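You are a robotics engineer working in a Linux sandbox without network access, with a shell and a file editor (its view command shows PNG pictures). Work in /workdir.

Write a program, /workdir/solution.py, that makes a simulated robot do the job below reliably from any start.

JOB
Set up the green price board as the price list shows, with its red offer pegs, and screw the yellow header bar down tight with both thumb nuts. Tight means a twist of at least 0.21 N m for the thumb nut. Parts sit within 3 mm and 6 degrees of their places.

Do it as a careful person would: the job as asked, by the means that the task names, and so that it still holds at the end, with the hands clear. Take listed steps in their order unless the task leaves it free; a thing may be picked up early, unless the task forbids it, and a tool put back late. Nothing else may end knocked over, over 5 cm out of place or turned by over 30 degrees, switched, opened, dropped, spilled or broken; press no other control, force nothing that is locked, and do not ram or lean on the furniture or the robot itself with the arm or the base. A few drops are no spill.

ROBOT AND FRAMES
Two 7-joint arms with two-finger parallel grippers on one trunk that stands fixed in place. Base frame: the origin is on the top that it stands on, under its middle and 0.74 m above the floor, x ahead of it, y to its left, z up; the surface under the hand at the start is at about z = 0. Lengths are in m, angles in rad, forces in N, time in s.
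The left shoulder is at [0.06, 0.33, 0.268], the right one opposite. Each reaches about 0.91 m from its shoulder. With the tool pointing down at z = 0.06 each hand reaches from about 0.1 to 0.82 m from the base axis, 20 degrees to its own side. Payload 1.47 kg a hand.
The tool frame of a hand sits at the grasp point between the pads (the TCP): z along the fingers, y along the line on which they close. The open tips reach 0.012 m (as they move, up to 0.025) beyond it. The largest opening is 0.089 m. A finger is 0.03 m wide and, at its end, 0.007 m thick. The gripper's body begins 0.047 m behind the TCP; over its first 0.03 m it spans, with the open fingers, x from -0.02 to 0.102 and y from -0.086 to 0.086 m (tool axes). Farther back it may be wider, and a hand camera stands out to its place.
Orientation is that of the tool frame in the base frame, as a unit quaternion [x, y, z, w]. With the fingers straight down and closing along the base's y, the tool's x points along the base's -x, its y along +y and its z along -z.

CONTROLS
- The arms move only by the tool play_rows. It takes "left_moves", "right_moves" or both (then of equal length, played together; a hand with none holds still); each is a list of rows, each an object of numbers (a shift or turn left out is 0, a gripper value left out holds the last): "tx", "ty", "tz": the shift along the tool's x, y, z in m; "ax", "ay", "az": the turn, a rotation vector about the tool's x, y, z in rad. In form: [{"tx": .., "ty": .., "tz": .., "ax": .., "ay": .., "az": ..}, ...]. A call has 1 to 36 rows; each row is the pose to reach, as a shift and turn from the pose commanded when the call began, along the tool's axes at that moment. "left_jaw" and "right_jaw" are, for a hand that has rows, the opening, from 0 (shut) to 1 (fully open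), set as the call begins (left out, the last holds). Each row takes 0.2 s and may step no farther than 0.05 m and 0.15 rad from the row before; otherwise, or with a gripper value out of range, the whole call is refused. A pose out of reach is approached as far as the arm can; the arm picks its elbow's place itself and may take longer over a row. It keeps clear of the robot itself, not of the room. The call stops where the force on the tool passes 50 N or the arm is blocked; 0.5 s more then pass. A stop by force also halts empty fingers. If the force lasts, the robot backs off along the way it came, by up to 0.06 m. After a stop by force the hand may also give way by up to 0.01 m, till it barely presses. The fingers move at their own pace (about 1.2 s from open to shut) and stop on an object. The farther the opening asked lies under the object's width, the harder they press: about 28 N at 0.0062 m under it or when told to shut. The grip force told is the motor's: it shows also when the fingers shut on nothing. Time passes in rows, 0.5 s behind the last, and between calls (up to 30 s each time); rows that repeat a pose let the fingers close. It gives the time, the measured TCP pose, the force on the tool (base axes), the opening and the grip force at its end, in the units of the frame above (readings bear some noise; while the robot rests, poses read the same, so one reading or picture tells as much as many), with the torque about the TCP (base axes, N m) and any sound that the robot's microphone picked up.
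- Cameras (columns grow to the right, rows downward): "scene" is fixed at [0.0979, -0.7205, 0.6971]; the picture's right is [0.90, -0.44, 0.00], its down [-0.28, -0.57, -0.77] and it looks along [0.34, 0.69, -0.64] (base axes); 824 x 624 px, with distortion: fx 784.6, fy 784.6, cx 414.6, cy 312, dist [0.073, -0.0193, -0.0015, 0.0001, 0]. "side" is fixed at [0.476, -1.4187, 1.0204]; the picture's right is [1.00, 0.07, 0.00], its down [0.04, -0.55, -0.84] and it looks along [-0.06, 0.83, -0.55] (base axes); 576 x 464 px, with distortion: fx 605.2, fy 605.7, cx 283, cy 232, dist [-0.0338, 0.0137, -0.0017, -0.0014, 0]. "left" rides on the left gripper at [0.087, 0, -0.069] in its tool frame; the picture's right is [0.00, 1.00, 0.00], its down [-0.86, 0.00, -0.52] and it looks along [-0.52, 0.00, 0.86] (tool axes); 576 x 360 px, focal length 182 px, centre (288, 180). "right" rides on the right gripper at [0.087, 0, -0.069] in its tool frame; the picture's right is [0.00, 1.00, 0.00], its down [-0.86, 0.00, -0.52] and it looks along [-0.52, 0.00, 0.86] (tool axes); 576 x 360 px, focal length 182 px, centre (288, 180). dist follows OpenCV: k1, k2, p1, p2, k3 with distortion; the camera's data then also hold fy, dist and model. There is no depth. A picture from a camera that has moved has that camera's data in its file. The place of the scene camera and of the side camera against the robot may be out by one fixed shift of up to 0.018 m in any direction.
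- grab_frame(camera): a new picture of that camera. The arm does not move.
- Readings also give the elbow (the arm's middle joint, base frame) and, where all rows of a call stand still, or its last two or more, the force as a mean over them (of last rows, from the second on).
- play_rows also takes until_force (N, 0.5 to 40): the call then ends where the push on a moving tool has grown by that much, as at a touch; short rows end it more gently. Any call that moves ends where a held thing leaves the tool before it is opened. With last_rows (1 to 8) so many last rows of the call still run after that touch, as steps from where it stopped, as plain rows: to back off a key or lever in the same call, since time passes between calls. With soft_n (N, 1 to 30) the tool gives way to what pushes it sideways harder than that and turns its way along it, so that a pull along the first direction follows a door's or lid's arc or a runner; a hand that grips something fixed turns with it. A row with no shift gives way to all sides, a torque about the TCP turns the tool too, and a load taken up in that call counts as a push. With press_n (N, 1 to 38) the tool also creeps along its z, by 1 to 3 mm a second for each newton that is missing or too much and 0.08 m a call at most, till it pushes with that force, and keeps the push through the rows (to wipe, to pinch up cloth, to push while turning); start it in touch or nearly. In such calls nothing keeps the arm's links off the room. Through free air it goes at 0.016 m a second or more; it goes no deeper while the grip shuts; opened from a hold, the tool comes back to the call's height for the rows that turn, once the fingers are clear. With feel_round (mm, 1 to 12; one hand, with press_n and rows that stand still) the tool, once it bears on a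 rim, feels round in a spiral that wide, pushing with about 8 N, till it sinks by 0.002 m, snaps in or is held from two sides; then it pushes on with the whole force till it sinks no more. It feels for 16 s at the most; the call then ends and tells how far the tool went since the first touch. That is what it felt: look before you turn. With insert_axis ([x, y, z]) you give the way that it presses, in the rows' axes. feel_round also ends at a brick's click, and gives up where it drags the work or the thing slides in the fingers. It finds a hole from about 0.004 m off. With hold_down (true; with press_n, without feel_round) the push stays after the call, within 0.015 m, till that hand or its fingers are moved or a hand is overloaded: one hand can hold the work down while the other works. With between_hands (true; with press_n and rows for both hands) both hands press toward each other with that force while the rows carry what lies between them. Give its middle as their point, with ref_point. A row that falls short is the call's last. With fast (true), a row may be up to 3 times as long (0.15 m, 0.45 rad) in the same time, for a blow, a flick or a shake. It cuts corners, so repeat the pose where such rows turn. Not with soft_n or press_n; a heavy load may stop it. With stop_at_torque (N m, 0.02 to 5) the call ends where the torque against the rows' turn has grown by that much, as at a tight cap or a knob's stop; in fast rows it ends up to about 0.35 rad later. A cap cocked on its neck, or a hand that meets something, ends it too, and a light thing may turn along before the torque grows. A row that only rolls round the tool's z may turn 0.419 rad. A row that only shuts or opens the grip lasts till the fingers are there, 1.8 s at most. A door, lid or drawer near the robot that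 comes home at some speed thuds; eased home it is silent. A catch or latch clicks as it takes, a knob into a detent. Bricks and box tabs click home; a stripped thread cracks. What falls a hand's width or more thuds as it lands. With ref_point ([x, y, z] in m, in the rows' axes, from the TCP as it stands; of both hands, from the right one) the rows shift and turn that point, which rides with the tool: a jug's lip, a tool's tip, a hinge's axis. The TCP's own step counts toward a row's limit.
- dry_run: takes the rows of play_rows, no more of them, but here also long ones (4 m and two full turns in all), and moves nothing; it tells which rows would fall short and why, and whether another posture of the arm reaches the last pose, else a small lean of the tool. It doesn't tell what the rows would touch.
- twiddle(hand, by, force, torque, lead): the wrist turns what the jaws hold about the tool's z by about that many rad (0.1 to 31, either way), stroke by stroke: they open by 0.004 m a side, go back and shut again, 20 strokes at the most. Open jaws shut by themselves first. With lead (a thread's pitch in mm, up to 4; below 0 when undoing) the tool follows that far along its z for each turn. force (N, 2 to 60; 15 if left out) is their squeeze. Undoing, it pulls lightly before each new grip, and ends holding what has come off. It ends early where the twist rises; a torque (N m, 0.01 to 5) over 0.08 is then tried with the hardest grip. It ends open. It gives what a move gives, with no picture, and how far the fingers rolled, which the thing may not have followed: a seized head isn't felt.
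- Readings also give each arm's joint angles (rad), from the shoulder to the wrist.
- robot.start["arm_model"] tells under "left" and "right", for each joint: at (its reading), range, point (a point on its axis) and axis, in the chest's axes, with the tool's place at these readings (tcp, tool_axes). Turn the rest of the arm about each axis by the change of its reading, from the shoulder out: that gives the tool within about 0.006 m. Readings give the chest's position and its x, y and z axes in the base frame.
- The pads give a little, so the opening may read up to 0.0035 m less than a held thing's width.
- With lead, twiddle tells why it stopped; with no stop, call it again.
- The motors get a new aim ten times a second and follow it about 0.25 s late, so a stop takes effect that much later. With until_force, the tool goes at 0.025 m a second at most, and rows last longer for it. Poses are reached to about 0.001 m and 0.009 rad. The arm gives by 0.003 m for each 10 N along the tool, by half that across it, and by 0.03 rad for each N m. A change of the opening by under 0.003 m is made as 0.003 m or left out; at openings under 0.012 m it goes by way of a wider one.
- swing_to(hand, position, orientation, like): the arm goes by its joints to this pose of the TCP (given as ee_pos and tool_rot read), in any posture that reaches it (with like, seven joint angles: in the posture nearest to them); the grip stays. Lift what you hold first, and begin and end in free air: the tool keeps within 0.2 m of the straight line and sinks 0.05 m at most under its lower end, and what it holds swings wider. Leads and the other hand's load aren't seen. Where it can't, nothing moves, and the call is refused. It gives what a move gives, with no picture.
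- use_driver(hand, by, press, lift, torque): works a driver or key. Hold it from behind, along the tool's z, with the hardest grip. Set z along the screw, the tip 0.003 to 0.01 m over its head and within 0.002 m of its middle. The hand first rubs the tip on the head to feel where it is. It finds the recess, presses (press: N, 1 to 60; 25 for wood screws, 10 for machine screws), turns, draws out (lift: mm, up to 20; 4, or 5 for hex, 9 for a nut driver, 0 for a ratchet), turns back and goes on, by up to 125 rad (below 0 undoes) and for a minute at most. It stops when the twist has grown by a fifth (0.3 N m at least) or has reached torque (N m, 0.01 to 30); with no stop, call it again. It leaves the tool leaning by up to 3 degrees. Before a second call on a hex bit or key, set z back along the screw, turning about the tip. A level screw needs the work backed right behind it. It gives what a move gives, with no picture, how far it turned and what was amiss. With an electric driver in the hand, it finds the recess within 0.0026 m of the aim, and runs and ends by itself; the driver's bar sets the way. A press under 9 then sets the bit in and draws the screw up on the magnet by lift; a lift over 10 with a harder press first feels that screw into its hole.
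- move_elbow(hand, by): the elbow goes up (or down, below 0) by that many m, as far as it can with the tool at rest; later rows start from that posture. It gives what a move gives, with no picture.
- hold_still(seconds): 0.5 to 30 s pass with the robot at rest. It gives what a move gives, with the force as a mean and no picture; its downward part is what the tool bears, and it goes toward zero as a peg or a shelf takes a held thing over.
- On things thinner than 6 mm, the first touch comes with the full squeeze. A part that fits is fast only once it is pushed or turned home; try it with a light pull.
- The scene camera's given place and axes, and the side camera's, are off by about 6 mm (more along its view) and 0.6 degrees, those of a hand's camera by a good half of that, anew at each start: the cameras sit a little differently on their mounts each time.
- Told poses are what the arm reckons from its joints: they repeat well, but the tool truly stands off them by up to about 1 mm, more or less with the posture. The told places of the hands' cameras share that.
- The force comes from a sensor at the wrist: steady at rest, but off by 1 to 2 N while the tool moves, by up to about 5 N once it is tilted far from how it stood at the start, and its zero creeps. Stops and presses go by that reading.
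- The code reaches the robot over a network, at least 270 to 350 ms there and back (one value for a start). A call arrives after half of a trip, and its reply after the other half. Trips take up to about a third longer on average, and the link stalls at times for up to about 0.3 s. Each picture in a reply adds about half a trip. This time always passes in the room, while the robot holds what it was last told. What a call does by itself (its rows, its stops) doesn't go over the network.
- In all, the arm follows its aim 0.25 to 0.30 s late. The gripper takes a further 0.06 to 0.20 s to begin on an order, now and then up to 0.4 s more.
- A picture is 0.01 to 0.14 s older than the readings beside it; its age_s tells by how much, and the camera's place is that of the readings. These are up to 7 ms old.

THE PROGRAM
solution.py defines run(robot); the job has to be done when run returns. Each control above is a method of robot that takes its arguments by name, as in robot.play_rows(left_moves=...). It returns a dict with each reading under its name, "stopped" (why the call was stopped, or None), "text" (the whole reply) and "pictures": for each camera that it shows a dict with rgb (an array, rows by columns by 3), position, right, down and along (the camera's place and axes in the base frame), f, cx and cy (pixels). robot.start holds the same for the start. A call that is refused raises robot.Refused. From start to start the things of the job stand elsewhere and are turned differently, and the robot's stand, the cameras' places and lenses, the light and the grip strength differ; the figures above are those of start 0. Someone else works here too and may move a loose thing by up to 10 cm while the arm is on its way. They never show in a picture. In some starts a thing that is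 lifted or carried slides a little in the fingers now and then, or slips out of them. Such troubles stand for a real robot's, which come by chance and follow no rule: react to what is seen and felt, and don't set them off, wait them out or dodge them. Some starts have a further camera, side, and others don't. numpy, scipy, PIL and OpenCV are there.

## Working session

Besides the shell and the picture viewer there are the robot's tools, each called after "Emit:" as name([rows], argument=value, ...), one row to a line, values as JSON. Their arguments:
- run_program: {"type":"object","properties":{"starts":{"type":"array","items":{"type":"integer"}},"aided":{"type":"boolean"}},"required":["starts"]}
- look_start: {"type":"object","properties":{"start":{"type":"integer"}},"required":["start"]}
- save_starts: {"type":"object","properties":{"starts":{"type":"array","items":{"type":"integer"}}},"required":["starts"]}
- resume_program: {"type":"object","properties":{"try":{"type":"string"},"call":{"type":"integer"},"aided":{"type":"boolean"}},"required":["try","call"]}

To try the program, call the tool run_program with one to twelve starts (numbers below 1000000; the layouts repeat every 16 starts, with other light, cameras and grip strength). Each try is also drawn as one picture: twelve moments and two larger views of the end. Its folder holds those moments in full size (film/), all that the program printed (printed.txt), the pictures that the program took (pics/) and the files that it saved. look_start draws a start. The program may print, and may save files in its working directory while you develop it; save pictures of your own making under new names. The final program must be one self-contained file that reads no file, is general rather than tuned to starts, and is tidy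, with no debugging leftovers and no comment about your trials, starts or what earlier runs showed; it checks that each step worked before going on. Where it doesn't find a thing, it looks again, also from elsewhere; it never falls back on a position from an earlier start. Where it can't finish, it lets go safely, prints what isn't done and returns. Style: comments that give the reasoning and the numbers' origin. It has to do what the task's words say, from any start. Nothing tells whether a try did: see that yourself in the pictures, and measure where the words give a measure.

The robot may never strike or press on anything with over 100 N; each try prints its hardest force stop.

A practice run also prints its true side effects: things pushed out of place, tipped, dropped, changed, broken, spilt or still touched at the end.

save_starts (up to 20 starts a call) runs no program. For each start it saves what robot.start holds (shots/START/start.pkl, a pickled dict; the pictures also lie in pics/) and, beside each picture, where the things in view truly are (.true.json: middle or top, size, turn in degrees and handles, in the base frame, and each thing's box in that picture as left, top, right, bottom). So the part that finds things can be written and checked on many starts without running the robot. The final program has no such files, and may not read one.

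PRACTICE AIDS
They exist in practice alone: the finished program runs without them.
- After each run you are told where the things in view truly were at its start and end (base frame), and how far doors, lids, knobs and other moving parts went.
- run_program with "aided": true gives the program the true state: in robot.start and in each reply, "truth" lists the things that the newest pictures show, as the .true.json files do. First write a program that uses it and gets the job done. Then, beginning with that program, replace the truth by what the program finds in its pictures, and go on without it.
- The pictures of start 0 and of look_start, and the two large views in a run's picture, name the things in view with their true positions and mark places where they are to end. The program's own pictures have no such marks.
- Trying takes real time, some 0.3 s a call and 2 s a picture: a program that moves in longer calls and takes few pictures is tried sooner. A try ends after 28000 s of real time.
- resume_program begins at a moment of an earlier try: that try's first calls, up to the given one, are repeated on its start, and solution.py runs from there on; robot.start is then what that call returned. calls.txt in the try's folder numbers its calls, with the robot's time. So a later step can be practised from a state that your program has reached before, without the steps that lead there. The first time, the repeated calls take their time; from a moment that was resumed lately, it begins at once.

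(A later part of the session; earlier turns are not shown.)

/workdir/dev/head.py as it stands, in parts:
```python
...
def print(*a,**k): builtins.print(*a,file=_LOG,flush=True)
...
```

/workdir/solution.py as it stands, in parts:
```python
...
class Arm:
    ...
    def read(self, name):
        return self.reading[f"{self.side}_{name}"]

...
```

Emit:
run_program(starts=[97,100,101,102,106,107,120,121,125,130])

```text
start 97: the program ran to its end; ended at 1701 s after 740 calls; force stops 0; side effects: none; picture: runs/049_start97/film.png
truly, at the start (base frame, m): price board middle [0.348, 0.187, 0.023], turned -90.0 degrees; pine name block middle [0.333, -0.008, 0.016], turned -98.0 degrees; number one block middle [0.386, 0.398, 0.016], turned -74.0 degrees; number two block middle [0.191, 0.441, 0.016], turned -57.0 degrees; number zero block middle [0.476, 0.347, 0.016], turned -95.0 degrees; offer peg middle [0.272, -0.064, 0.012], turned 0.0 degrees; softener name block middle [0.467, 0.009, 0.016], turned -68.0 degrees; number one block middle [0.353, 0.329, 0.016], turned -68.0 degrees; number seven block middle [0.152, 0.216, 0.016], turned -74.0 degrees; number five block middle [0.48, 0.444, 0.016], turned -65.0 degrees; drink mix name block middle [0.187, 0.077, 0.016], turned -65.0 degrees; number three block middle [0.344, 0.483, 0.016], turned -88.0 degrees; number four block middle [0.416, 0.331, 0.016], turned -89.0 degrees; number nine block middle [0.175, 0.386, 0.016], turned -79.0 degrees; offer peg middle [0.165, 0.166, 0.012], turned 112.0 degrees; header bar middle [0.529, -0.145, 0.006], turned -20.0 degrees
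truly, at the end (base frame, m): price board middle [0.347, 0.182, 0.023], turned -86.0 degrees; pine name block middle [0.365, 0.246, 0.027], turned -86.0 degrees; number one block middle [0.369, 0.196, 0.027], turned -87.0 degrees; number two block middle [0.371, 0.165, 0.027], turned -86.0 degrees; number zero block middle [0.372, 0.134, 0.027], turned -86.0 degrees; offer peg middle [0.375, 0.101, 0.023], turned -26.0 degrees; softener name block middle [0.313, 0.242, 0.027], turned -86.0 degrees; number one block middle [0.317, 0.193, 0.027], turned -86.0 degrees; number seven block middle [0.319, 0.161, 0.027], turned -85.0 degrees; number five block middle [0.32, 0.131, 0.027], turned -86.0 degrees; drink mix name block middle [0.262, 0.239, 0.027], turned -86.0 degrees; number three block middle [0.265, 0.189, 0.027], turned -86.0 degrees; number four block middle [0.267, 0.158, 0.027], turned -86.0 degrees; number nine block middle [0.269, 0.127, 0.027], turned -86.0 degrees; offer peg middle [0.271, 0.094, 0.023], turned 101.0 degrees; header bar middle [0.435, 0.188, 0.024], turned -86.0 degrees
Trouble: the fingers did not close on the pine.
A thumb nut is tightened to 0.31 N m.
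A thumb nut is tightened to 0.30 N m.
The board is set up and both nuts are tight.

start 100: the program ran to its end; ended at 1549 s after 704 calls; force stops 0; side effects: none; picture: runs/049_start100/film.png
truly, at the start (base frame, m): price board middle [0.309, -0.001, 0.023], turned -89.0 degrees; pine name block middle [0.296, -0.203, 0.016], turned -98.0 degrees; number one block middle [0.368, 0.258, 0.016], turned -76.0 degrees; number two block middle [0.204, 0.331, 0.016], turned -103.0 degrees; number zero block middle [0.425, 0.145, 0.016], turned -110.0 degrees; offer peg middle [0.17, 0.091, 0.012], turned 85.0 degrees; softener name block middle [0.36, -0.148, 0.016], turned -86.0 degrees; number one block middle [0.27, 0.167, 0.016], turned -93.0 degrees; number seven block middle [0.154, 0.148, 0.016], turned -96.0 degrees; number five block middle [0.437, 0.201, 0.016], turned -116.0 degrees; drink mix name block middle [0.175, -0.175, 0.016], turned -89.0 degrees; number three block middle [0.3, 0.302, 0.016], turned -70.0 degrees; number four block middle [0.362, 0.202, 0.016], turned -93.0 degrees; number nine block middle [0.21, 0.175, 0.016], turned -108.0 degrees; offer peg middle [0.081, -0.019, 0.012], turned 33.0 degrees; header bar middle [0.434, -0.248, 0.006], turned -94.0 degrees
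truly, at the end (base frame, m): price board middle [0.309, -0.002, 0.023], turned -89.0 degrees; pine name block middle [0.331, 0.06, 0.027], turned -89.0 degrees; number one block middle [0.331, 0.011, 0.027], turned -89.0 degrees; number two block middle [0.331, -0.02, 0.027], turned -88.0 degrees; number zero block middle [0.332, -0.051, 0.027], turned -89.0 degrees; offer peg middle [0.333, -0.084, 0.023], turned 26.0 degrees; softener name block middle [0.279, 0.06, 0.027], turned -89.0 degrees; number one block middle [0.279, 0.01, 0.027], turned -89.0 degrees; number seven block middle [0.279, -0.021, 0.027], turned -90.0 degrees; number five block middle [0.28, -0.052, 0.027], turned -91.0 degrees; drink mix name block middle [0.227, 0.06, 0.027], turned -89.0 degrees; number three block middle [0.227, 0.009, 0.027], turned -88.0 degrees; number four block middle [0.228, -0.022, 0.027], turned -89.0 degrees; number nine block middle [0.228, -0.052, 0.027], turned -90.0 degrees; offer peg middle [0.229, -0.085, 0.023], turned 6.0 degrees; header bar middle [0.395, 0.0, 0.024], turned -89.0 degrees
A thumb nut is tightened to 0.32 N m.
A thumb nut is tightened to 0.34 N m.
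The board is set up and both nuts are tight.

start 101: the program ran to its end; ended at 1581 s after 697 calls; force stops 0; side effects: none; picture: runs/049_start101/film.png
truly, at the start (base frame, m): price board middle [0.396, 0.005, 0.023], turned -89.0 degrees; pine name block middle [0.316, -0.161, 0.016], turned -91.0 degrees; number one block middle [0.414, 0.251, 0.016], turned -104.0 degrees; number two block middle [0.25, 0.336, 0.016], turned -123.0 degrees; number zero block middle [0.46, 0.165, 0.016], turned -80.0 degrees; offer peg middle [0.217, -0.335, 0.012], turned 178.0 degrees; softener name block middle [0.421, -0.156, 0.016], turned -75.0 degrees; number one block middle [0.198, 0.06, 0.016], turned -87.0 degrees; number seven block middle [0.214, 0.143, 0.016], turned -106.0 degrees; number five block middle [0.505, 0.243, 0.016], turned -88.0 degrees; drink mix name block middle [0.213, -0.15, 0.016], turned -105.0 degrees; number three block middle [0.331, 0.314, 0.016], turned -111.0 degrees; number four block middle [0.329, 0.188, 0.016], turned -115.0 degrees; number nine block middle [0.229, 0.214, 0.016], turned -71.0 degrees; offer peg middle [0.144, 0.057, 0.012], turned -169.0 degrees; header bar middle [0.337, -0.24, 0.006], turned -179.0 degrees
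truly, at the end (base frame, m): price board middle [0.397, 0.004, 0.023], turned -90.0 degrees; pine name block middle [0.418, 0.066, 0.027], turned -90.0 degrees; number one block middle [0.367, 0.016, 0.027], turned -90.0 degrees; number two block middle [0.419, -0.015, 0.027], turned -90.0 degrees; number zero block middle [0.419, -0.046, 0.027], turned -90.0 degrees; offer peg middle [0.42, -0.079, 0.023], turned 73.0 degrees; softener name block middle [0.366, 0.066, 0.027], turned -90.0 degrees; number one block middle [0.418, 0.016, 0.027], turned -89.0 degrees; number seven block middle [0.367, -0.015, 0.027], turned -90.0 degrees; number five block middle [0.367, -0.046, 0.027], turned -89.0 degrees; drink mix name block middle [0.315, 0.066, 0.027], turned -90.0 degrees; number three block middle [0.315, 0.016, 0.027], turned -90.0 degrees; number four block middle [0.314, -0.015, 0.027], turned -89.0 degrees; number nine block middle [0.315, -0.047, 0.027], turned -90.0 degrees; offer peg middle [0.315, -0.079, 0.023], turned -169.0 degrees; header bar middle [0.484, 0.005, 0.024], turned -89.0 degrees
Trouble: the nut slipped out of the fingers.
A thumb nut is tightened to 0.35 N m.
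A thumb nut is tightened to 0.32 N m.
The board is set up and both nuts are tight.

start 102: the program ran to its end; ended at 1923 s after 850 calls; force stops 0; side effects: none; picture: runs/049_start102/film.png
truly, at the start (base frame, m): price board middle [0.392, 0.037, 0.023], turned -87.0 degrees; pine name block middle [0.33, -0.184, 0.016], turned -105.0 degrees; number one block middle [0.408, 0.246, 0.016], turned -69.0 degrees; number two block middle [0.168, 0.255, 0.016], turned -75.0 degrees; number zero block middle [0.484, 0.186, 0.016], turned -89.0 degrees; offer peg middle [0.255, -0.262, 0.012], turned -47.0 degrees; softener name block middle [0.41, -0.127, 0.016], turned -106.0 degrees; number one block middle [0.353, 0.19, 0.016], turned -76.0 degrees; number seven block middle [0.213, 0.17, 0.016], turned -65.0 degrees; number five block middle [0.454, 0.302, 0.016], turned -78.0 degrees; drink mix name block middle [0.268, -0.126, 0.016], turned -70.0 degrees; number three block middle [0.322, 0.326, 0.016], turned -127.0 degrees; number four block middle [0.427, 0.179, 0.016], turned -117.0 degrees; number nine block middle [0.228, 0.248, 0.016], turned -76.0 degrees; offer peg middle [0.208, -0.091, 0.012], turned 72.0 degrees; header bar middle [0.537, -0.279, 0.006], turned -156.0 degrees
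truly, at the end (base frame, m): price board middle [0.392, 0.037, 0.023], turned -86.0 degrees; pine name block middle [0.41, 0.101, 0.027], turned -86.0 degrees; number one block middle [0.413, 0.051, 0.027], turned -86.0 degrees; number two block middle [0.416, 0.02, 0.027], turned -86.0 degrees; number zero block middle [0.418, -0.011, 0.027], turned -86.0 degrees; offer peg middle [0.316, -0.051, 0.023], turned -178.0 degrees; softener name block middle [0.359, 0.098, 0.027], turned -86.0 degrees; number one block middle [0.362, 0.047, 0.027], turned -86.0 degrees; number seven block middle [0.364, 0.017, 0.027], turned -87.0 degrees; number five block middle [0.366, -0.015, 0.027], turned -86.0 degrees; drink mix name block middle [0.307, 0.094, 0.027], turned -86.0 degrees; number three block middle [0.31, 0.044, 0.027], turned -86.0 degrees; number four block middle [0.312, 0.013, 0.027], turned -86.0 degrees; number nine block middle [0.313, -0.017, 0.027], turned -86.0 degrees; offer peg middle [0.42, -0.045, 0.023], turned -74.0 degrees; header bar middle [0.48, 0.042, 0.024], turned -86.0 degrees
Trouble: the fingers did not close on the 3.
Trouble: the 3 slipped out of the fingers.
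Trouble: the 3 slipped out of the fingers.
A thumb nut is tightened to 0.31 N m.
A thumb nut is tightened to 0.30 N m.
The board is set up and both nuts are tight.

start 106: the program ran to its end; ended at 1428 s after 666 calls; force stops 0; side effects: none; picture: runs/049_start106/film.png
truly, at the start (base frame, m): price board middle [0.346, -0.056, 0.023], turned -93.0 degrees; pine name block middle [0.339, -0.222, 0.016], turned -77.0 degrees; number one block middle [0.399, 0.161, 0.016], turned -92.0 degrees; number two block middle [0.19, 0.118, 0.016], turned -116.0 degrees; number zero block middle [0.465, 0.08, 0.016], turned -77.0 degrees; offer peg middle [0.612, -0.304, 0.012], turned 4.0 degrees; softener name block middle [0.403, -0.255, 0.016], turned -112.0 degrees; number one block middle [0.334, 0.087, 0.016], turned -100.0 degrees; number seven block middle [0.149, -0.034, 0.016], turned -109.0 degrees; number five block middle [0.472, 0.138, 0.016], turned -80.0 degrees; drink mix name block middle [0.252, -0.265, 0.016], turned -83.0 degrees; number three block middle [0.343, 0.232, 0.016], turned -94.0 degrees; number four block middle [0.397, 0.099, 0.016], turned -106.0 degrees; number nine block middle [0.251, 0.182, 0.016], turned -79.0 degrees; offer peg middle [0.337, -0.288, 0.012], turned 169.0 degrees; header bar middle [0.241, -0.401, 0.006], turned -163.0 degrees
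truly, at the end (base frame, m): price board middle [0.346, -0.055, 0.023], turned -92.0 degrees; pine name block middle [0.371, 0.005, 0.027], turned -92.0 degrees; number one block middle [0.369, -0.045, 0.027], turned -92.0 degrees; number two block middle [0.368, -0.076, 0.027], turned -91.0 degrees; number zero block middle [0.366, -0.106, 0.027], turned -92.0 degrees; offer peg middle [0.261, -0.135, 0.023], turned 32.0 degrees; softener name block middle [0.319, 0.008, 0.027], turned -93.0 degrees; number one block middle [0.317, -0.042, 0.027], turned -91.0 degrees; number seven block middle [0.316, -0.073, 0.027], turned -92.0 degrees; number five block middle [0.314, -0.104, 0.027], turned -92.0 degrees; drink mix name block middle [0.267, 0.01, 0.027], turned -92.0 degrees; number three block middle [0.265, -0.04, 0.027], turned -92.0 degrees; number four block middle [0.263, -0.071, 0.027], turned -91.0 degrees; number nine block middle [0.262, -0.102, 0.027], turned -92.0 degrees; offer peg middle [0.365, -0.14, 0.023], turned 136.0 degrees; header bar middle [0.434, -0.058, 0.024], turned -92.0 degrees
A thumb nut is tightened to 0.32 N m.
A thumb nut is tightened to 0.34 N m.
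The board is set up and both nuts are tight.

start 107: the program ran to its end; ended at 1630 s after 756 calls; force stops 0; side effects: none; picture: runs/049_start107/film.png
truly, at the start (base frame, m): price board middle [0.314, 0.12, 0.023], turned 79.0 degrees; pine name block middle [0.271, -0.075, 0.016], turned -102.0 degrees; number one block middle [0.336, 0.349, 0.016], turned -97.0 degrees; number two block middle [0.153, 0.368, 0.016], turned -109.0 degrees; number zero block middle [0.406, 0.288, 0.016], turned -96.0 degrees; offer peg middle [0.11, -0.189, 0.012], turned -165.0 degrees; softener name block middle [0.352, -0.098, 0.016], turned -95.0 degrees; number one block middle [0.303, 0.277, 0.016], turned -101.0 degrees; number seven block middle [0.181, 0.285, 0.016], turned -82.0 degrees; number five block middle [0.395, 0.34, 0.016], turned -105.0 degrees; drink mix name block middle [0.187, -0.064, 0.016], turned -112.0 degrees; number three block middle [0.232, 0.413, 0.016], turned -128.0 degrees; number four block middle [0.354, 0.287, 0.016], turned -86.0 degrees; number nine block middle [0.247, 0.269, 0.016], turned -99.0 degrees; offer peg middle [0.497, -0.109, 0.012], turned 136.0 degrees; header bar middle [0.549, -0.181, 0.006], turned -176.0 degrees
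truly, at the end (base frame, m): price board middle [0.314, 0.121, 0.023], turned 79.0 degrees; pine name block middle [0.281, 0.063, 0.027], turned 79.0 degrees; number one block middle [0.341, 0.103, 0.027], turned 78.0 degrees; number two block middle [0.296, 0.143, 0.027], turned 78.0 degrees; number zero block middle [0.302, 0.173, 0.027], turned 79.0 degrees; offer peg middle [0.411, 0.187, 0.023], turned -100.0 degrees; softener name block middle [0.332, 0.054, 0.027], turned 79.0 degrees; number one block middle [0.29, 0.113, 0.027], turned 78.0 degrees; number seven block middle [0.347, 0.133, 0.027], turned 80.0 degrees; number five block middle [0.353, 0.164, 0.027], turned 79.0 degrees; drink mix name block middle [0.383, 0.044, 0.027], turned 79.0 degrees; number three block middle [0.393, 0.093, 0.027], turned 78.0 degrees; number four block middle [0.398, 0.124, 0.027], turned 80.0 degrees; number nine block middle [0.404, 0.154, 0.027], turned 80.0 degrees; offer peg middle [0.308, 0.206, 0.023], turned -55.0 degrees; header bar middle [0.229, 0.136, 0.024], turned 79.0 degrees
A thumb nut is tightened to 0.30 N m.
A thumb nut is tightened to 0.32 N m.
The board is set up and both nuts are tight.

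start 120: the program ran to its end; ended at 1593 s after 712 calls; force stops 0; side effects: none; picture: runs/049_start120/film.png
truly, at the start (base frame, m): price board middle [0.286, 0.021, 0.023], turned 5.0 degrees; pine name block middle [0.304, -0.154, 0.016], turned -95.0 degrees; number one block middle [0.349, 0.234, 0.016], turned -80.0 degrees; number two block middle [0.314, 0.354, 0.016], turned -58.0 degrees; number zero block middle [0.404, 0.173, 0.016], turned -98.0 degrees; offer peg middle [0.068, -0.082, 0.012], turned -153.0 degrees; softener name block middle [0.437, -0.063, 0.016], turned -84.0 degrees; number one block middle [0.296, 0.199, 0.016], turned -88.0 degrees; number seven block middle [0.13, 0.045, 0.016], turned -101.0 degrees; number five block middle [0.408, 0.262, 0.016], turned -100.0 degrees; drink mix name block middle [0.218, -0.165, 0.016], turned -56.0 degrees; number three block middle [0.22, 0.185, 0.016], turned -73.0 degrees; number four block middle [0.354, 0.18, 0.016], turned -94.0 degrees; number nine block middle [0.136, 0.131, 0.016], turned -73.0 degrees; offer peg middle [0.353, -0.217, 0.012], turned -98.0 degrees; header bar middle [0.432, -0.242, 0.006], turned -84.0 degrees
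truly, at the end (base frame, m): price board middle [0.287, 0.022, 0.023], turned 5.0 degrees; pine name block middle [0.223, 0.038, 0.027], turned 5.0 degrees; number one block middle [0.273, 0.042, 0.027], turned 5.0 degrees; number two block middle [0.304, 0.045, 0.027], turned 4.0 degrees; number zero block middle [0.335, 0.048, 0.027], turned 5.0 degrees; offer peg middle [0.376, -0.053, 0.023], turned -102.0 degrees; softener name block middle [0.228, -0.014, 0.027], turned 5.0 degrees; number one block middle [0.277, -0.009, 0.027], turned 5.0 degrees; number seven block middle [0.309, -0.007, 0.027], turned 5.0 degrees; number five block middle [0.339, -0.004, 0.027], turned 6.0 degrees; drink mix name block middle [0.232, -0.066, 0.027], turned 5.0 degrees; number three block middle [0.282, -0.061, 0.027], turned 6.0 degrees; number four block middle [0.313, -0.058, 0.027], turned 6.0 degrees; number nine block middle [0.344, -0.055, 0.027], turned 6.0 degrees; offer peg middle [0.367, 0.051, 0.023], turned -33.0 degrees; header bar middle [0.28, 0.108, 0.024], turned 5.0 degrees
A thumb nut is tightened to 0.30 N m.
Trouble: the board is not where it was.
A thumb nut is tightened to 0.36 N m.
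The board is set up and both nuts are tight.

start 121: the program ran to its end; ended at 1582 s after 758 calls; force stops 0; side effects: none; picture: runs/049_start121/film.png
truly, at the start (base frame, m): price board middle [0.286, 0.13, 0.023], turned -79.0 degrees; pine name block middle [0.323, -0.064, 0.016], turned -80.0 degrees; number one block middle [0.482, 0.221, 0.016], turned -95.0 degrees; number two block middle [0.194, 0.417, 0.016], turned -104.0 degrees; number zero block middle [0.48, 0.293, 0.016], turned -84.0 degrees; offer peg middle [0.377, -0.167, 0.012], turned -85.0 degrees; softener name block middle [0.379, -0.062, 0.016], turned -84.0 degrees; number one block middle [0.321, 0.278, 0.016], turned -84.0 degrees; number seven block middle [0.255, 0.289, 0.016], turned -124.0 degrees; number five block middle [0.489, 0.387, 0.016], turned -54.0 degrees; drink mix name block middle [0.218, -0.047, 0.016], turned -89.0 degrees; number three block middle [0.349, 0.426, 0.016], turned -88.0 degrees; number four block middle [0.411, 0.304, 0.016], turned -83.0 degrees; number nine block middle [0.17, 0.284, 0.016], turned -111.0 degrees; offer peg middle [0.453, 0.125, 0.012], turned -65.0 degrees; header bar middle [0.501, 0.068, 0.006], turned 91.0 degrees
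truly, at the end (base frame, m): price board middle [0.283, 0.128, 0.023], turned -79.0 degrees; pine name block middle [0.293, 0.193, 0.027], turned -79.0 degrees; number one block middle [0.302, 0.144, 0.027], turned -79.0 degrees; number two block middle [0.308, 0.114, 0.027], turned -79.0 degrees; number zero block middle [0.314, 0.083, 0.027], turned -79.0 degrees; offer peg middle [0.321, 0.051, 0.023], turned -104.0 degrees; softener name block middle [0.242, 0.183, 0.027], turned -79.0 degrees; number one block middle [0.252, 0.134, 0.027], turned -79.0 degrees; number seven block middle [0.257, 0.104, 0.027], turned -80.0 degrees; number five block middle [0.263, 0.073, 0.027], turned -79.0 degrees; drink mix name block middle [0.191, 0.173, 0.027], turned -79.0 degrees; number three block middle [0.201, 0.124, 0.027], turned -79.0 degrees; number four block middle [0.206, 0.094, 0.027], turned -79.0 degrees; number nine block middle [0.212, 0.063, 0.027], turned -79.0 degrees; offer peg middle [0.219, 0.031, 0.023], turned -144.0 degrees; header bar middle [0.369, 0.145, 0.024], turned -79.0 degrees
Trouble: there is no way to the place of the drink mix.
A thumb nut is tightened to 0.33 N m.
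A thumb nut is tightened to 0.30 N m.
The board is set up and both nuts are tight.

start 125: the program ran to its end; ended at 1614 s after 697 calls; force stops 0; side effects: none; picture: runs/049_start125/film.png
truly, at the start (base frame, m): price board middle [0.351, 0.173, 0.023], turned -6.0 degrees; pine name block middle [0.335, 0.008, 0.016], turned -69.0 degrees; number one block middle [0.394, 0.401, 0.016], turned -80.0 degrees; number two block middle [0.167, 0.332, 0.016], turned -103.0 degrees; number zero block middle [0.475, 0.341, 0.016], turned -92.0 degrees; offer peg middle [0.287, -0.101, 0.012], turned -9.0 degrees; softener name block middle [0.421, -0.02, 0.016], turned -102.0 degrees; number one block middle [0.348, 0.325, 0.016], turned -73.0 degrees; number seven block middle [0.283, 0.332, 0.016], turned -83.0 degrees; number five block middle [0.456, 0.426, 0.016], turned -94.0 degrees; drink mix name block middle [0.181, 0.067, 0.016], turned -63.0 degrees; number three block middle [0.274, 0.446, 0.016], turned -122.0 degrees; number four block middle [0.409, 0.324, 0.016], turned -80.0 degrees; number nine block middle [0.241, 0.378, 0.016], turned -87.0 degrees; offer peg middle [0.086, -0.042, 0.012], turned -27.0 degrees; header bar middle [0.486, -0.065, 0.006], turned -90.0 degrees
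truly, at the end (base frame, m): price board middle [0.351, 0.173, 0.023], turned -6.0 degrees; pine name block middle [0.292, 0.202, 0.027], turned -6.0 degrees; number one block middle [0.342, 0.196, 0.027], turned -6.0 degrees; number two block middle [0.373, 0.193, 0.027], turned -6.0 degrees; number zero block middle [0.403, 0.19, 0.027], turned -5.0 degrees; offer peg middle [0.436, 0.186, 0.023], turned 46.0 degrees; softener name block middle [0.287, 0.15, 0.027], turned -6.0 degrees; number one block middle [0.336, 0.144, 0.027], turned -5.0 degrees; number seven block middle [0.367, 0.141, 0.027], turned -5.0 degrees; number five block middle [0.398, 0.138, 0.027], turned -5.0 degrees; drink mix name block middle [0.281, 0.098, 0.027], turned -6.0 degrees; number three block middle [0.33, 0.093, 0.027], turned -6.0 degrees; number four block middle [0.362, 0.089, 0.027], turned -6.0 degrees; number nine block middle [0.393, 0.086, 0.027], turned -6.0 degrees; offer peg middle [0.425, 0.083, 0.023], turned 12.0 degrees; header bar middle [0.36, 0.259, 0.024], turned -6.0 degrees
A thumb nut is tightened to 0.33 N m.
A thumb nut is tightened to 0.35 N m.
The board is set up and both nuts are tight.

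start 130: the program ran to its end; ended at 1619 s after 718 calls; force stops 0; side effects: none; picture: runs/049_start130/film.png
truly, at the start (base frame, m): price board middle [0.402, 0.013, 0.023], turned -171.0 degrees; pine name block middle [0.328, -0.175, 0.016], turned -87.0 degrees; number one block middle [0.424, 0.258, 0.016], turned -72.0 degrees; number two block middle [0.162, 0.218, 0.016], turned -99.0 degrees; number zero block middle [0.454, 0.172, 0.016], turned -99.0 degrees; offer peg middle [0.241, -0.006, 0.012], turned 75.0 degrees; softener name block middle [0.42, -0.168, 0.016], turned -126.0 degrees; number one block middle [0.251, 0.114, 0.016], turned -81.0 degrees; number seven block middle [0.221, 0.054, 0.016], turned -119.0 degrees; number five block middle [0.501, 0.237, 0.016], turned -97.0 degrees; drink mix name block middle [0.199, -0.072, 0.016], turned -51.0 degrees; number three block middle [0.336, 0.355, 0.016], turned -78.0 degrees; number four block middle [0.326, 0.178, 0.016], turned -96.0 degrees; number nine block middle [0.281, 0.239, 0.016], turned -114.0 degrees; offer peg middle [0.303, -0.261, 0.012], turned -156.0 degrees; header bar middle [0.616, -0.277, 0.006], turned -8.0 degrees
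truly, at the end (base frame, m): price board middle [0.402, 0.013, 0.023], turned -171.0 degrees; pine name block middle [0.467, 0.001, 0.027], turned -171.0 degrees; number one block middle [0.417, -0.007, 0.027], turned -171.0 degrees; number two block middle [0.387, -0.011, 0.027], turned -171.0 degrees; number zero block middle [0.356, -0.016, 0.027], turned -170.0 degrees; offer peg middle [0.323, -0.021, 0.023], turned -157.0 degrees; softener name block middle [0.459, 0.052, 0.027], turned -171.0 degrees; number one block middle [0.409, 0.044, 0.027], turned -172.0 degrees; number seven block middle [0.379, 0.04, 0.027], turned -171.0 degrees; number five block middle [0.348, 0.035, 0.027], turned -171.0 degrees; drink mix name block middle [0.451, 0.104, 0.027], turned -172.0 degrees; number three block middle [0.401, 0.096, 0.027], turned -171.0 degrees; number four block middle [0.37, 0.091, 0.027], turned -171.0 degrees; number nine block middle [0.34, 0.086, 0.027], turned -171.0 degrees; offer peg middle [0.307, 0.082, 0.023], turned 137.0 degrees; header bar middle [0.416, -0.072, 0.024], turned -171.0 degrees
Trouble: the 2 slipped out of the fingers.
Trouble: the peg is not in the hand as it should be.
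A thumb nut is tightened to 0.34 N m.
A thumb nut is tightened to 0.41 N m.
The board is set up and both nuts are tight.
```

```bash
cd /workdir; cmp solution.py runs/049_start97/solution.py && echo "solution.py is the tested file"; python - <<'EOF'
import numpy as np, glob, cv2
# board, pine, 1, 2, 0, peg, softener, 1, 7, 5, drink mix, 3, 4, 9, peg, bar: x, y (mm), turn
T={97:"347 182 -86;365 246 -86;369 196 -87;371 165 -86;372 134 -86;375 101 0;313 242 -86;317 193 -86;319 161 -85;320 131 -86;262 239 -86;265 189 -86;267 158 -86;269 127 -86;271 94 0;435 188 -86",
100:"309 -2 -89;331 60 -89;331 11 -89;331 -20 -88;332 -51 -89;333 -84 0;279 60 -89;279 10 -89;279 -21 -90;280 -52 -91;227 60 -89;227 9 -88;228 -22 -89;228 -52 -90;229 -85 0;395 0 -89",
101:"397 4 -90;418 66 -90;367 16 -90;419 -15 -90;419 -46 -90;420 -79 0;366 66 -90;418 16 -89;367 -15 -90;367 -46 -89;315 66 -90;315 16 -90;314 -15 -89;315 -47 -90;315 -79 0;484 5 -89",
102:"392 37 -86;410 101 -86;413 51 -86;416 20 -86;418 -11 -86;316 -51 0;359 98 -86;362 47 -86;364 17 -87;366 -15 -86;307 94 -86;310 44 -86;312 13 -86;313 -17 -86;420 -45 0;480 42 -86",
106:"346 -55 -92;371 5 -92;369 -45 -92;368 -76 -91;366 -106 -92;261 -135 0;319 8 -93;317 -42 -91;316 -73 -92;314 -104 -92;267 10 -92;265 -40 -92;263 -71 -91;262 -102 -92;365 -140 0;434 -58 -92",
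107:"314 121 79;281 63 79;341 103 78;296 143 78;302 173 79;411 187 0;332 54 79;290 113 78;347 133 80;353 164 79;383 44 79;393 93 78;398 124 80;404 154 80;308 206 0;229 136 79",
120:"287 22 5;223 38 5;273 42 5;304 45 4;335 48 5;376 -53 0;228 -14 5;277 -9 5;309 -7 5;339 -4 6;232 -66 5;282 -61 6;313 -58 6;344 -55 6;367 51 0;280 108 5",
121:"283 128 -79;293 193 -79;302 144 -79;308 114 -79;314 83 -79;321 51 0;242 183 -79;252 134 -79;257 104 -80;263 73 -79;191 173 -79;201 124 -79;206 94 -79;212 63 -79;219 31 0;369 145 -79",
125:"351 173 -6;292 202 -6;342 196 -6;373 193 -6;403 190 -5;436 186 0;287 150 -6;336 144 -5;367 141 -5;398 138 -5;281 98 -6;330 93 -6;362 89 -6;393 86 -6;425 83 0;360 259 -6",
130:"402 13 -171;467 1 -171;417 -7 -171;387 -11 -171;356 -16 -170;323 -21 0;459 52 -171;409 44 -172;379 40 -171;348 35 -171;451 104 -172;401 96 -171;370 91 -171;340 86 -171;307 82 0;416 -72 -171"}
ones=[(-12,22),(-12,-30)]; pegs=[(83,22),(83,-82)]
W=[[(-62,22)],ones,[(19,22)],[(50,22)],pegs,[(-62,-30)],ones,[(19,-30)],[(50,-30)],[(-62,-82)],[(-12,-82)],[(19,-82)],[(50,-82)],pegs,[(0,86.5)]]
ims=[]
for s,t in T.items():
    a=np.array([r.split() for r in t.split(';')],float); h=np.radians(a[0,2]); R=np.array([[np.cos(h),np.sin(h)],[-np.sin(h),np.cos(h)]])
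    best=[min((np.linalg.norm(R@(p[:2]-a[0,:2])-w),w) for w in ws) for p,ws in zip(a[1:],W)]
    print(s,'places filled',len({w for _,w in best}),'worst mm %.1f'%max(e for e,_ in best),'worst deg',max(abs(p[2]-a[0,2]) for p,ws in zip(a[1:],W) if ws is not pegs))
    fs=sorted(glob.glob(f'runs/049_start{s}/pics/*.png'),key=lambda f:int(f.split('/')[-1].split('_')[0]))
    for f in (fs[-3],fs[-2]):
        im=cv2.imread(f)[:300,80:530].copy(); cv2.putText(im,str(s),(5,22),0,0.7,(0,255,255),2); ims.append(im)
cv2.imwrite('view/ends049.png',np.vstack([np.hstack(ims[i*4:i*4+4]) for i in range(5)]))
EOF
grep -n -i "dbg\|start [0-9]\|open(\|pickle\|truth\|trial" solution.py | head
```

```text
solution.py is the tested file
97 places filled 15 worst mm 1.7 worst deg 1.0
100 places filled 15 worst mm 1.8 worst deg 2.0
101 places filled 15 worst mm 1.1 worst deg 1.0
102 places filled 15 worst mm 2.0 worst deg 1.0
106 places filled 15 worst mm 1.6 worst deg 1.0
107 places filled 15 worst mm 1.5 worst deg 1.0
120 places filled 15 worst mm 1.0 worst deg 1.0
121 places filled 15 worst mm 1.2 worst deg 1.0
125 places filled 15 worst mm 0.9 worst deg 1.0
130 places filled 15 worst mm 1.0 worst deg 1.0
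```

View /workdir/view/ends049.png

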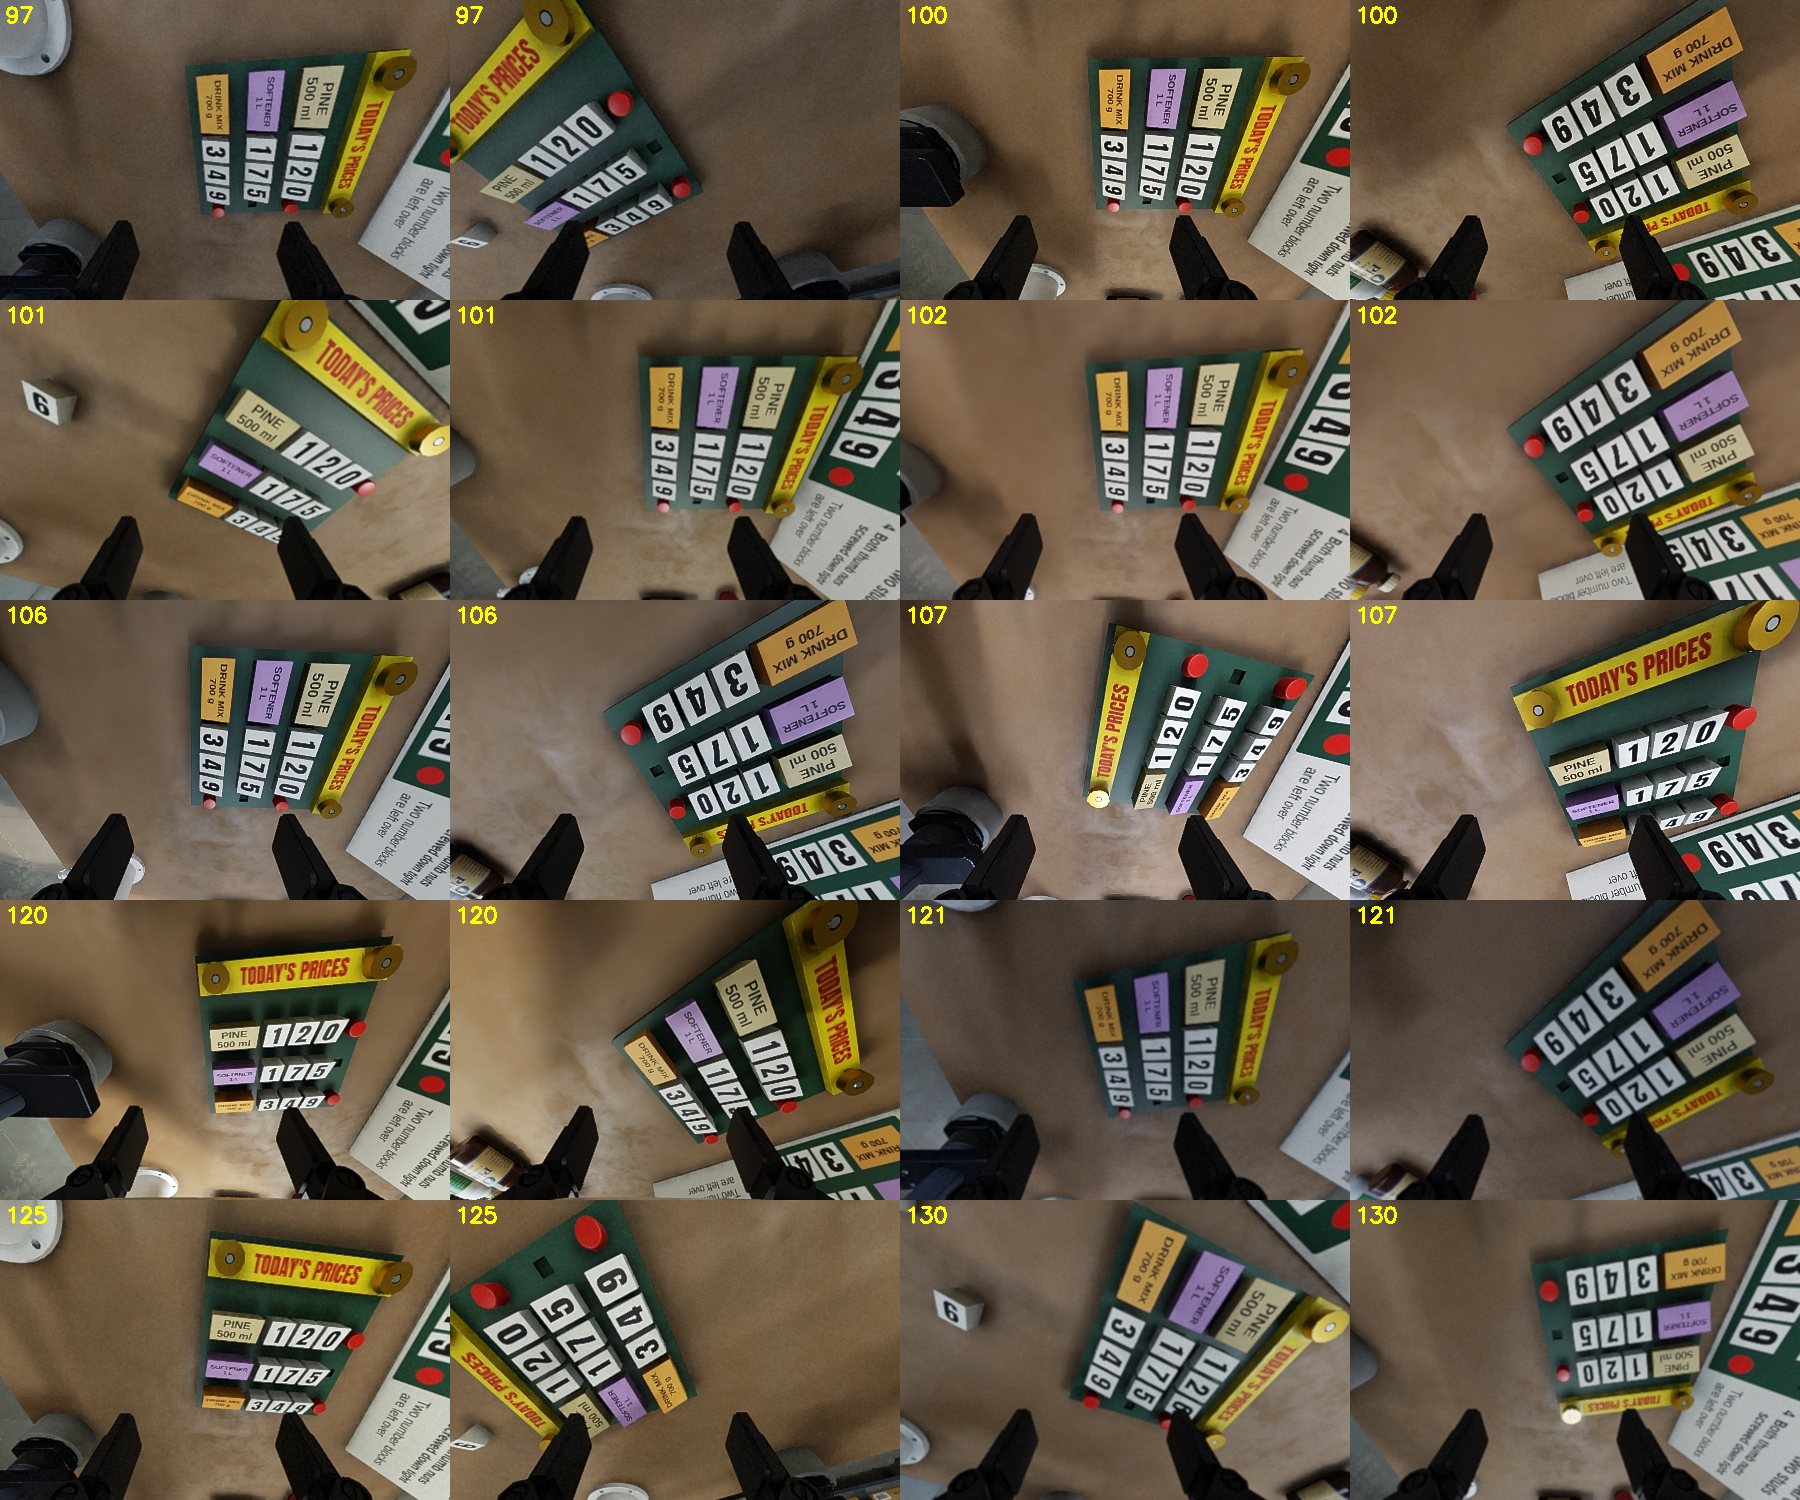

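```bash
cd /workdir && wc -l solution.py && python3 -c "import ast;ast.parse(open('solution.py').read());print('parses')" && grep -nE "open\(|pickle|imread|imwrite|\.save\(|truth" solution.py | head; ls -d */ | head -20; f=$(find . -path '*049*' -name 'solution.py' | head -1); echo "$f"; [ -n "$f" ] && cmp "$f" solution.py && echo identical
```

```text
2269 solution.py
parses
dev/
exp/
pics/
runs/
shots/
src/
start0/
view/
./runs/049_start101/solution.py
identical
```

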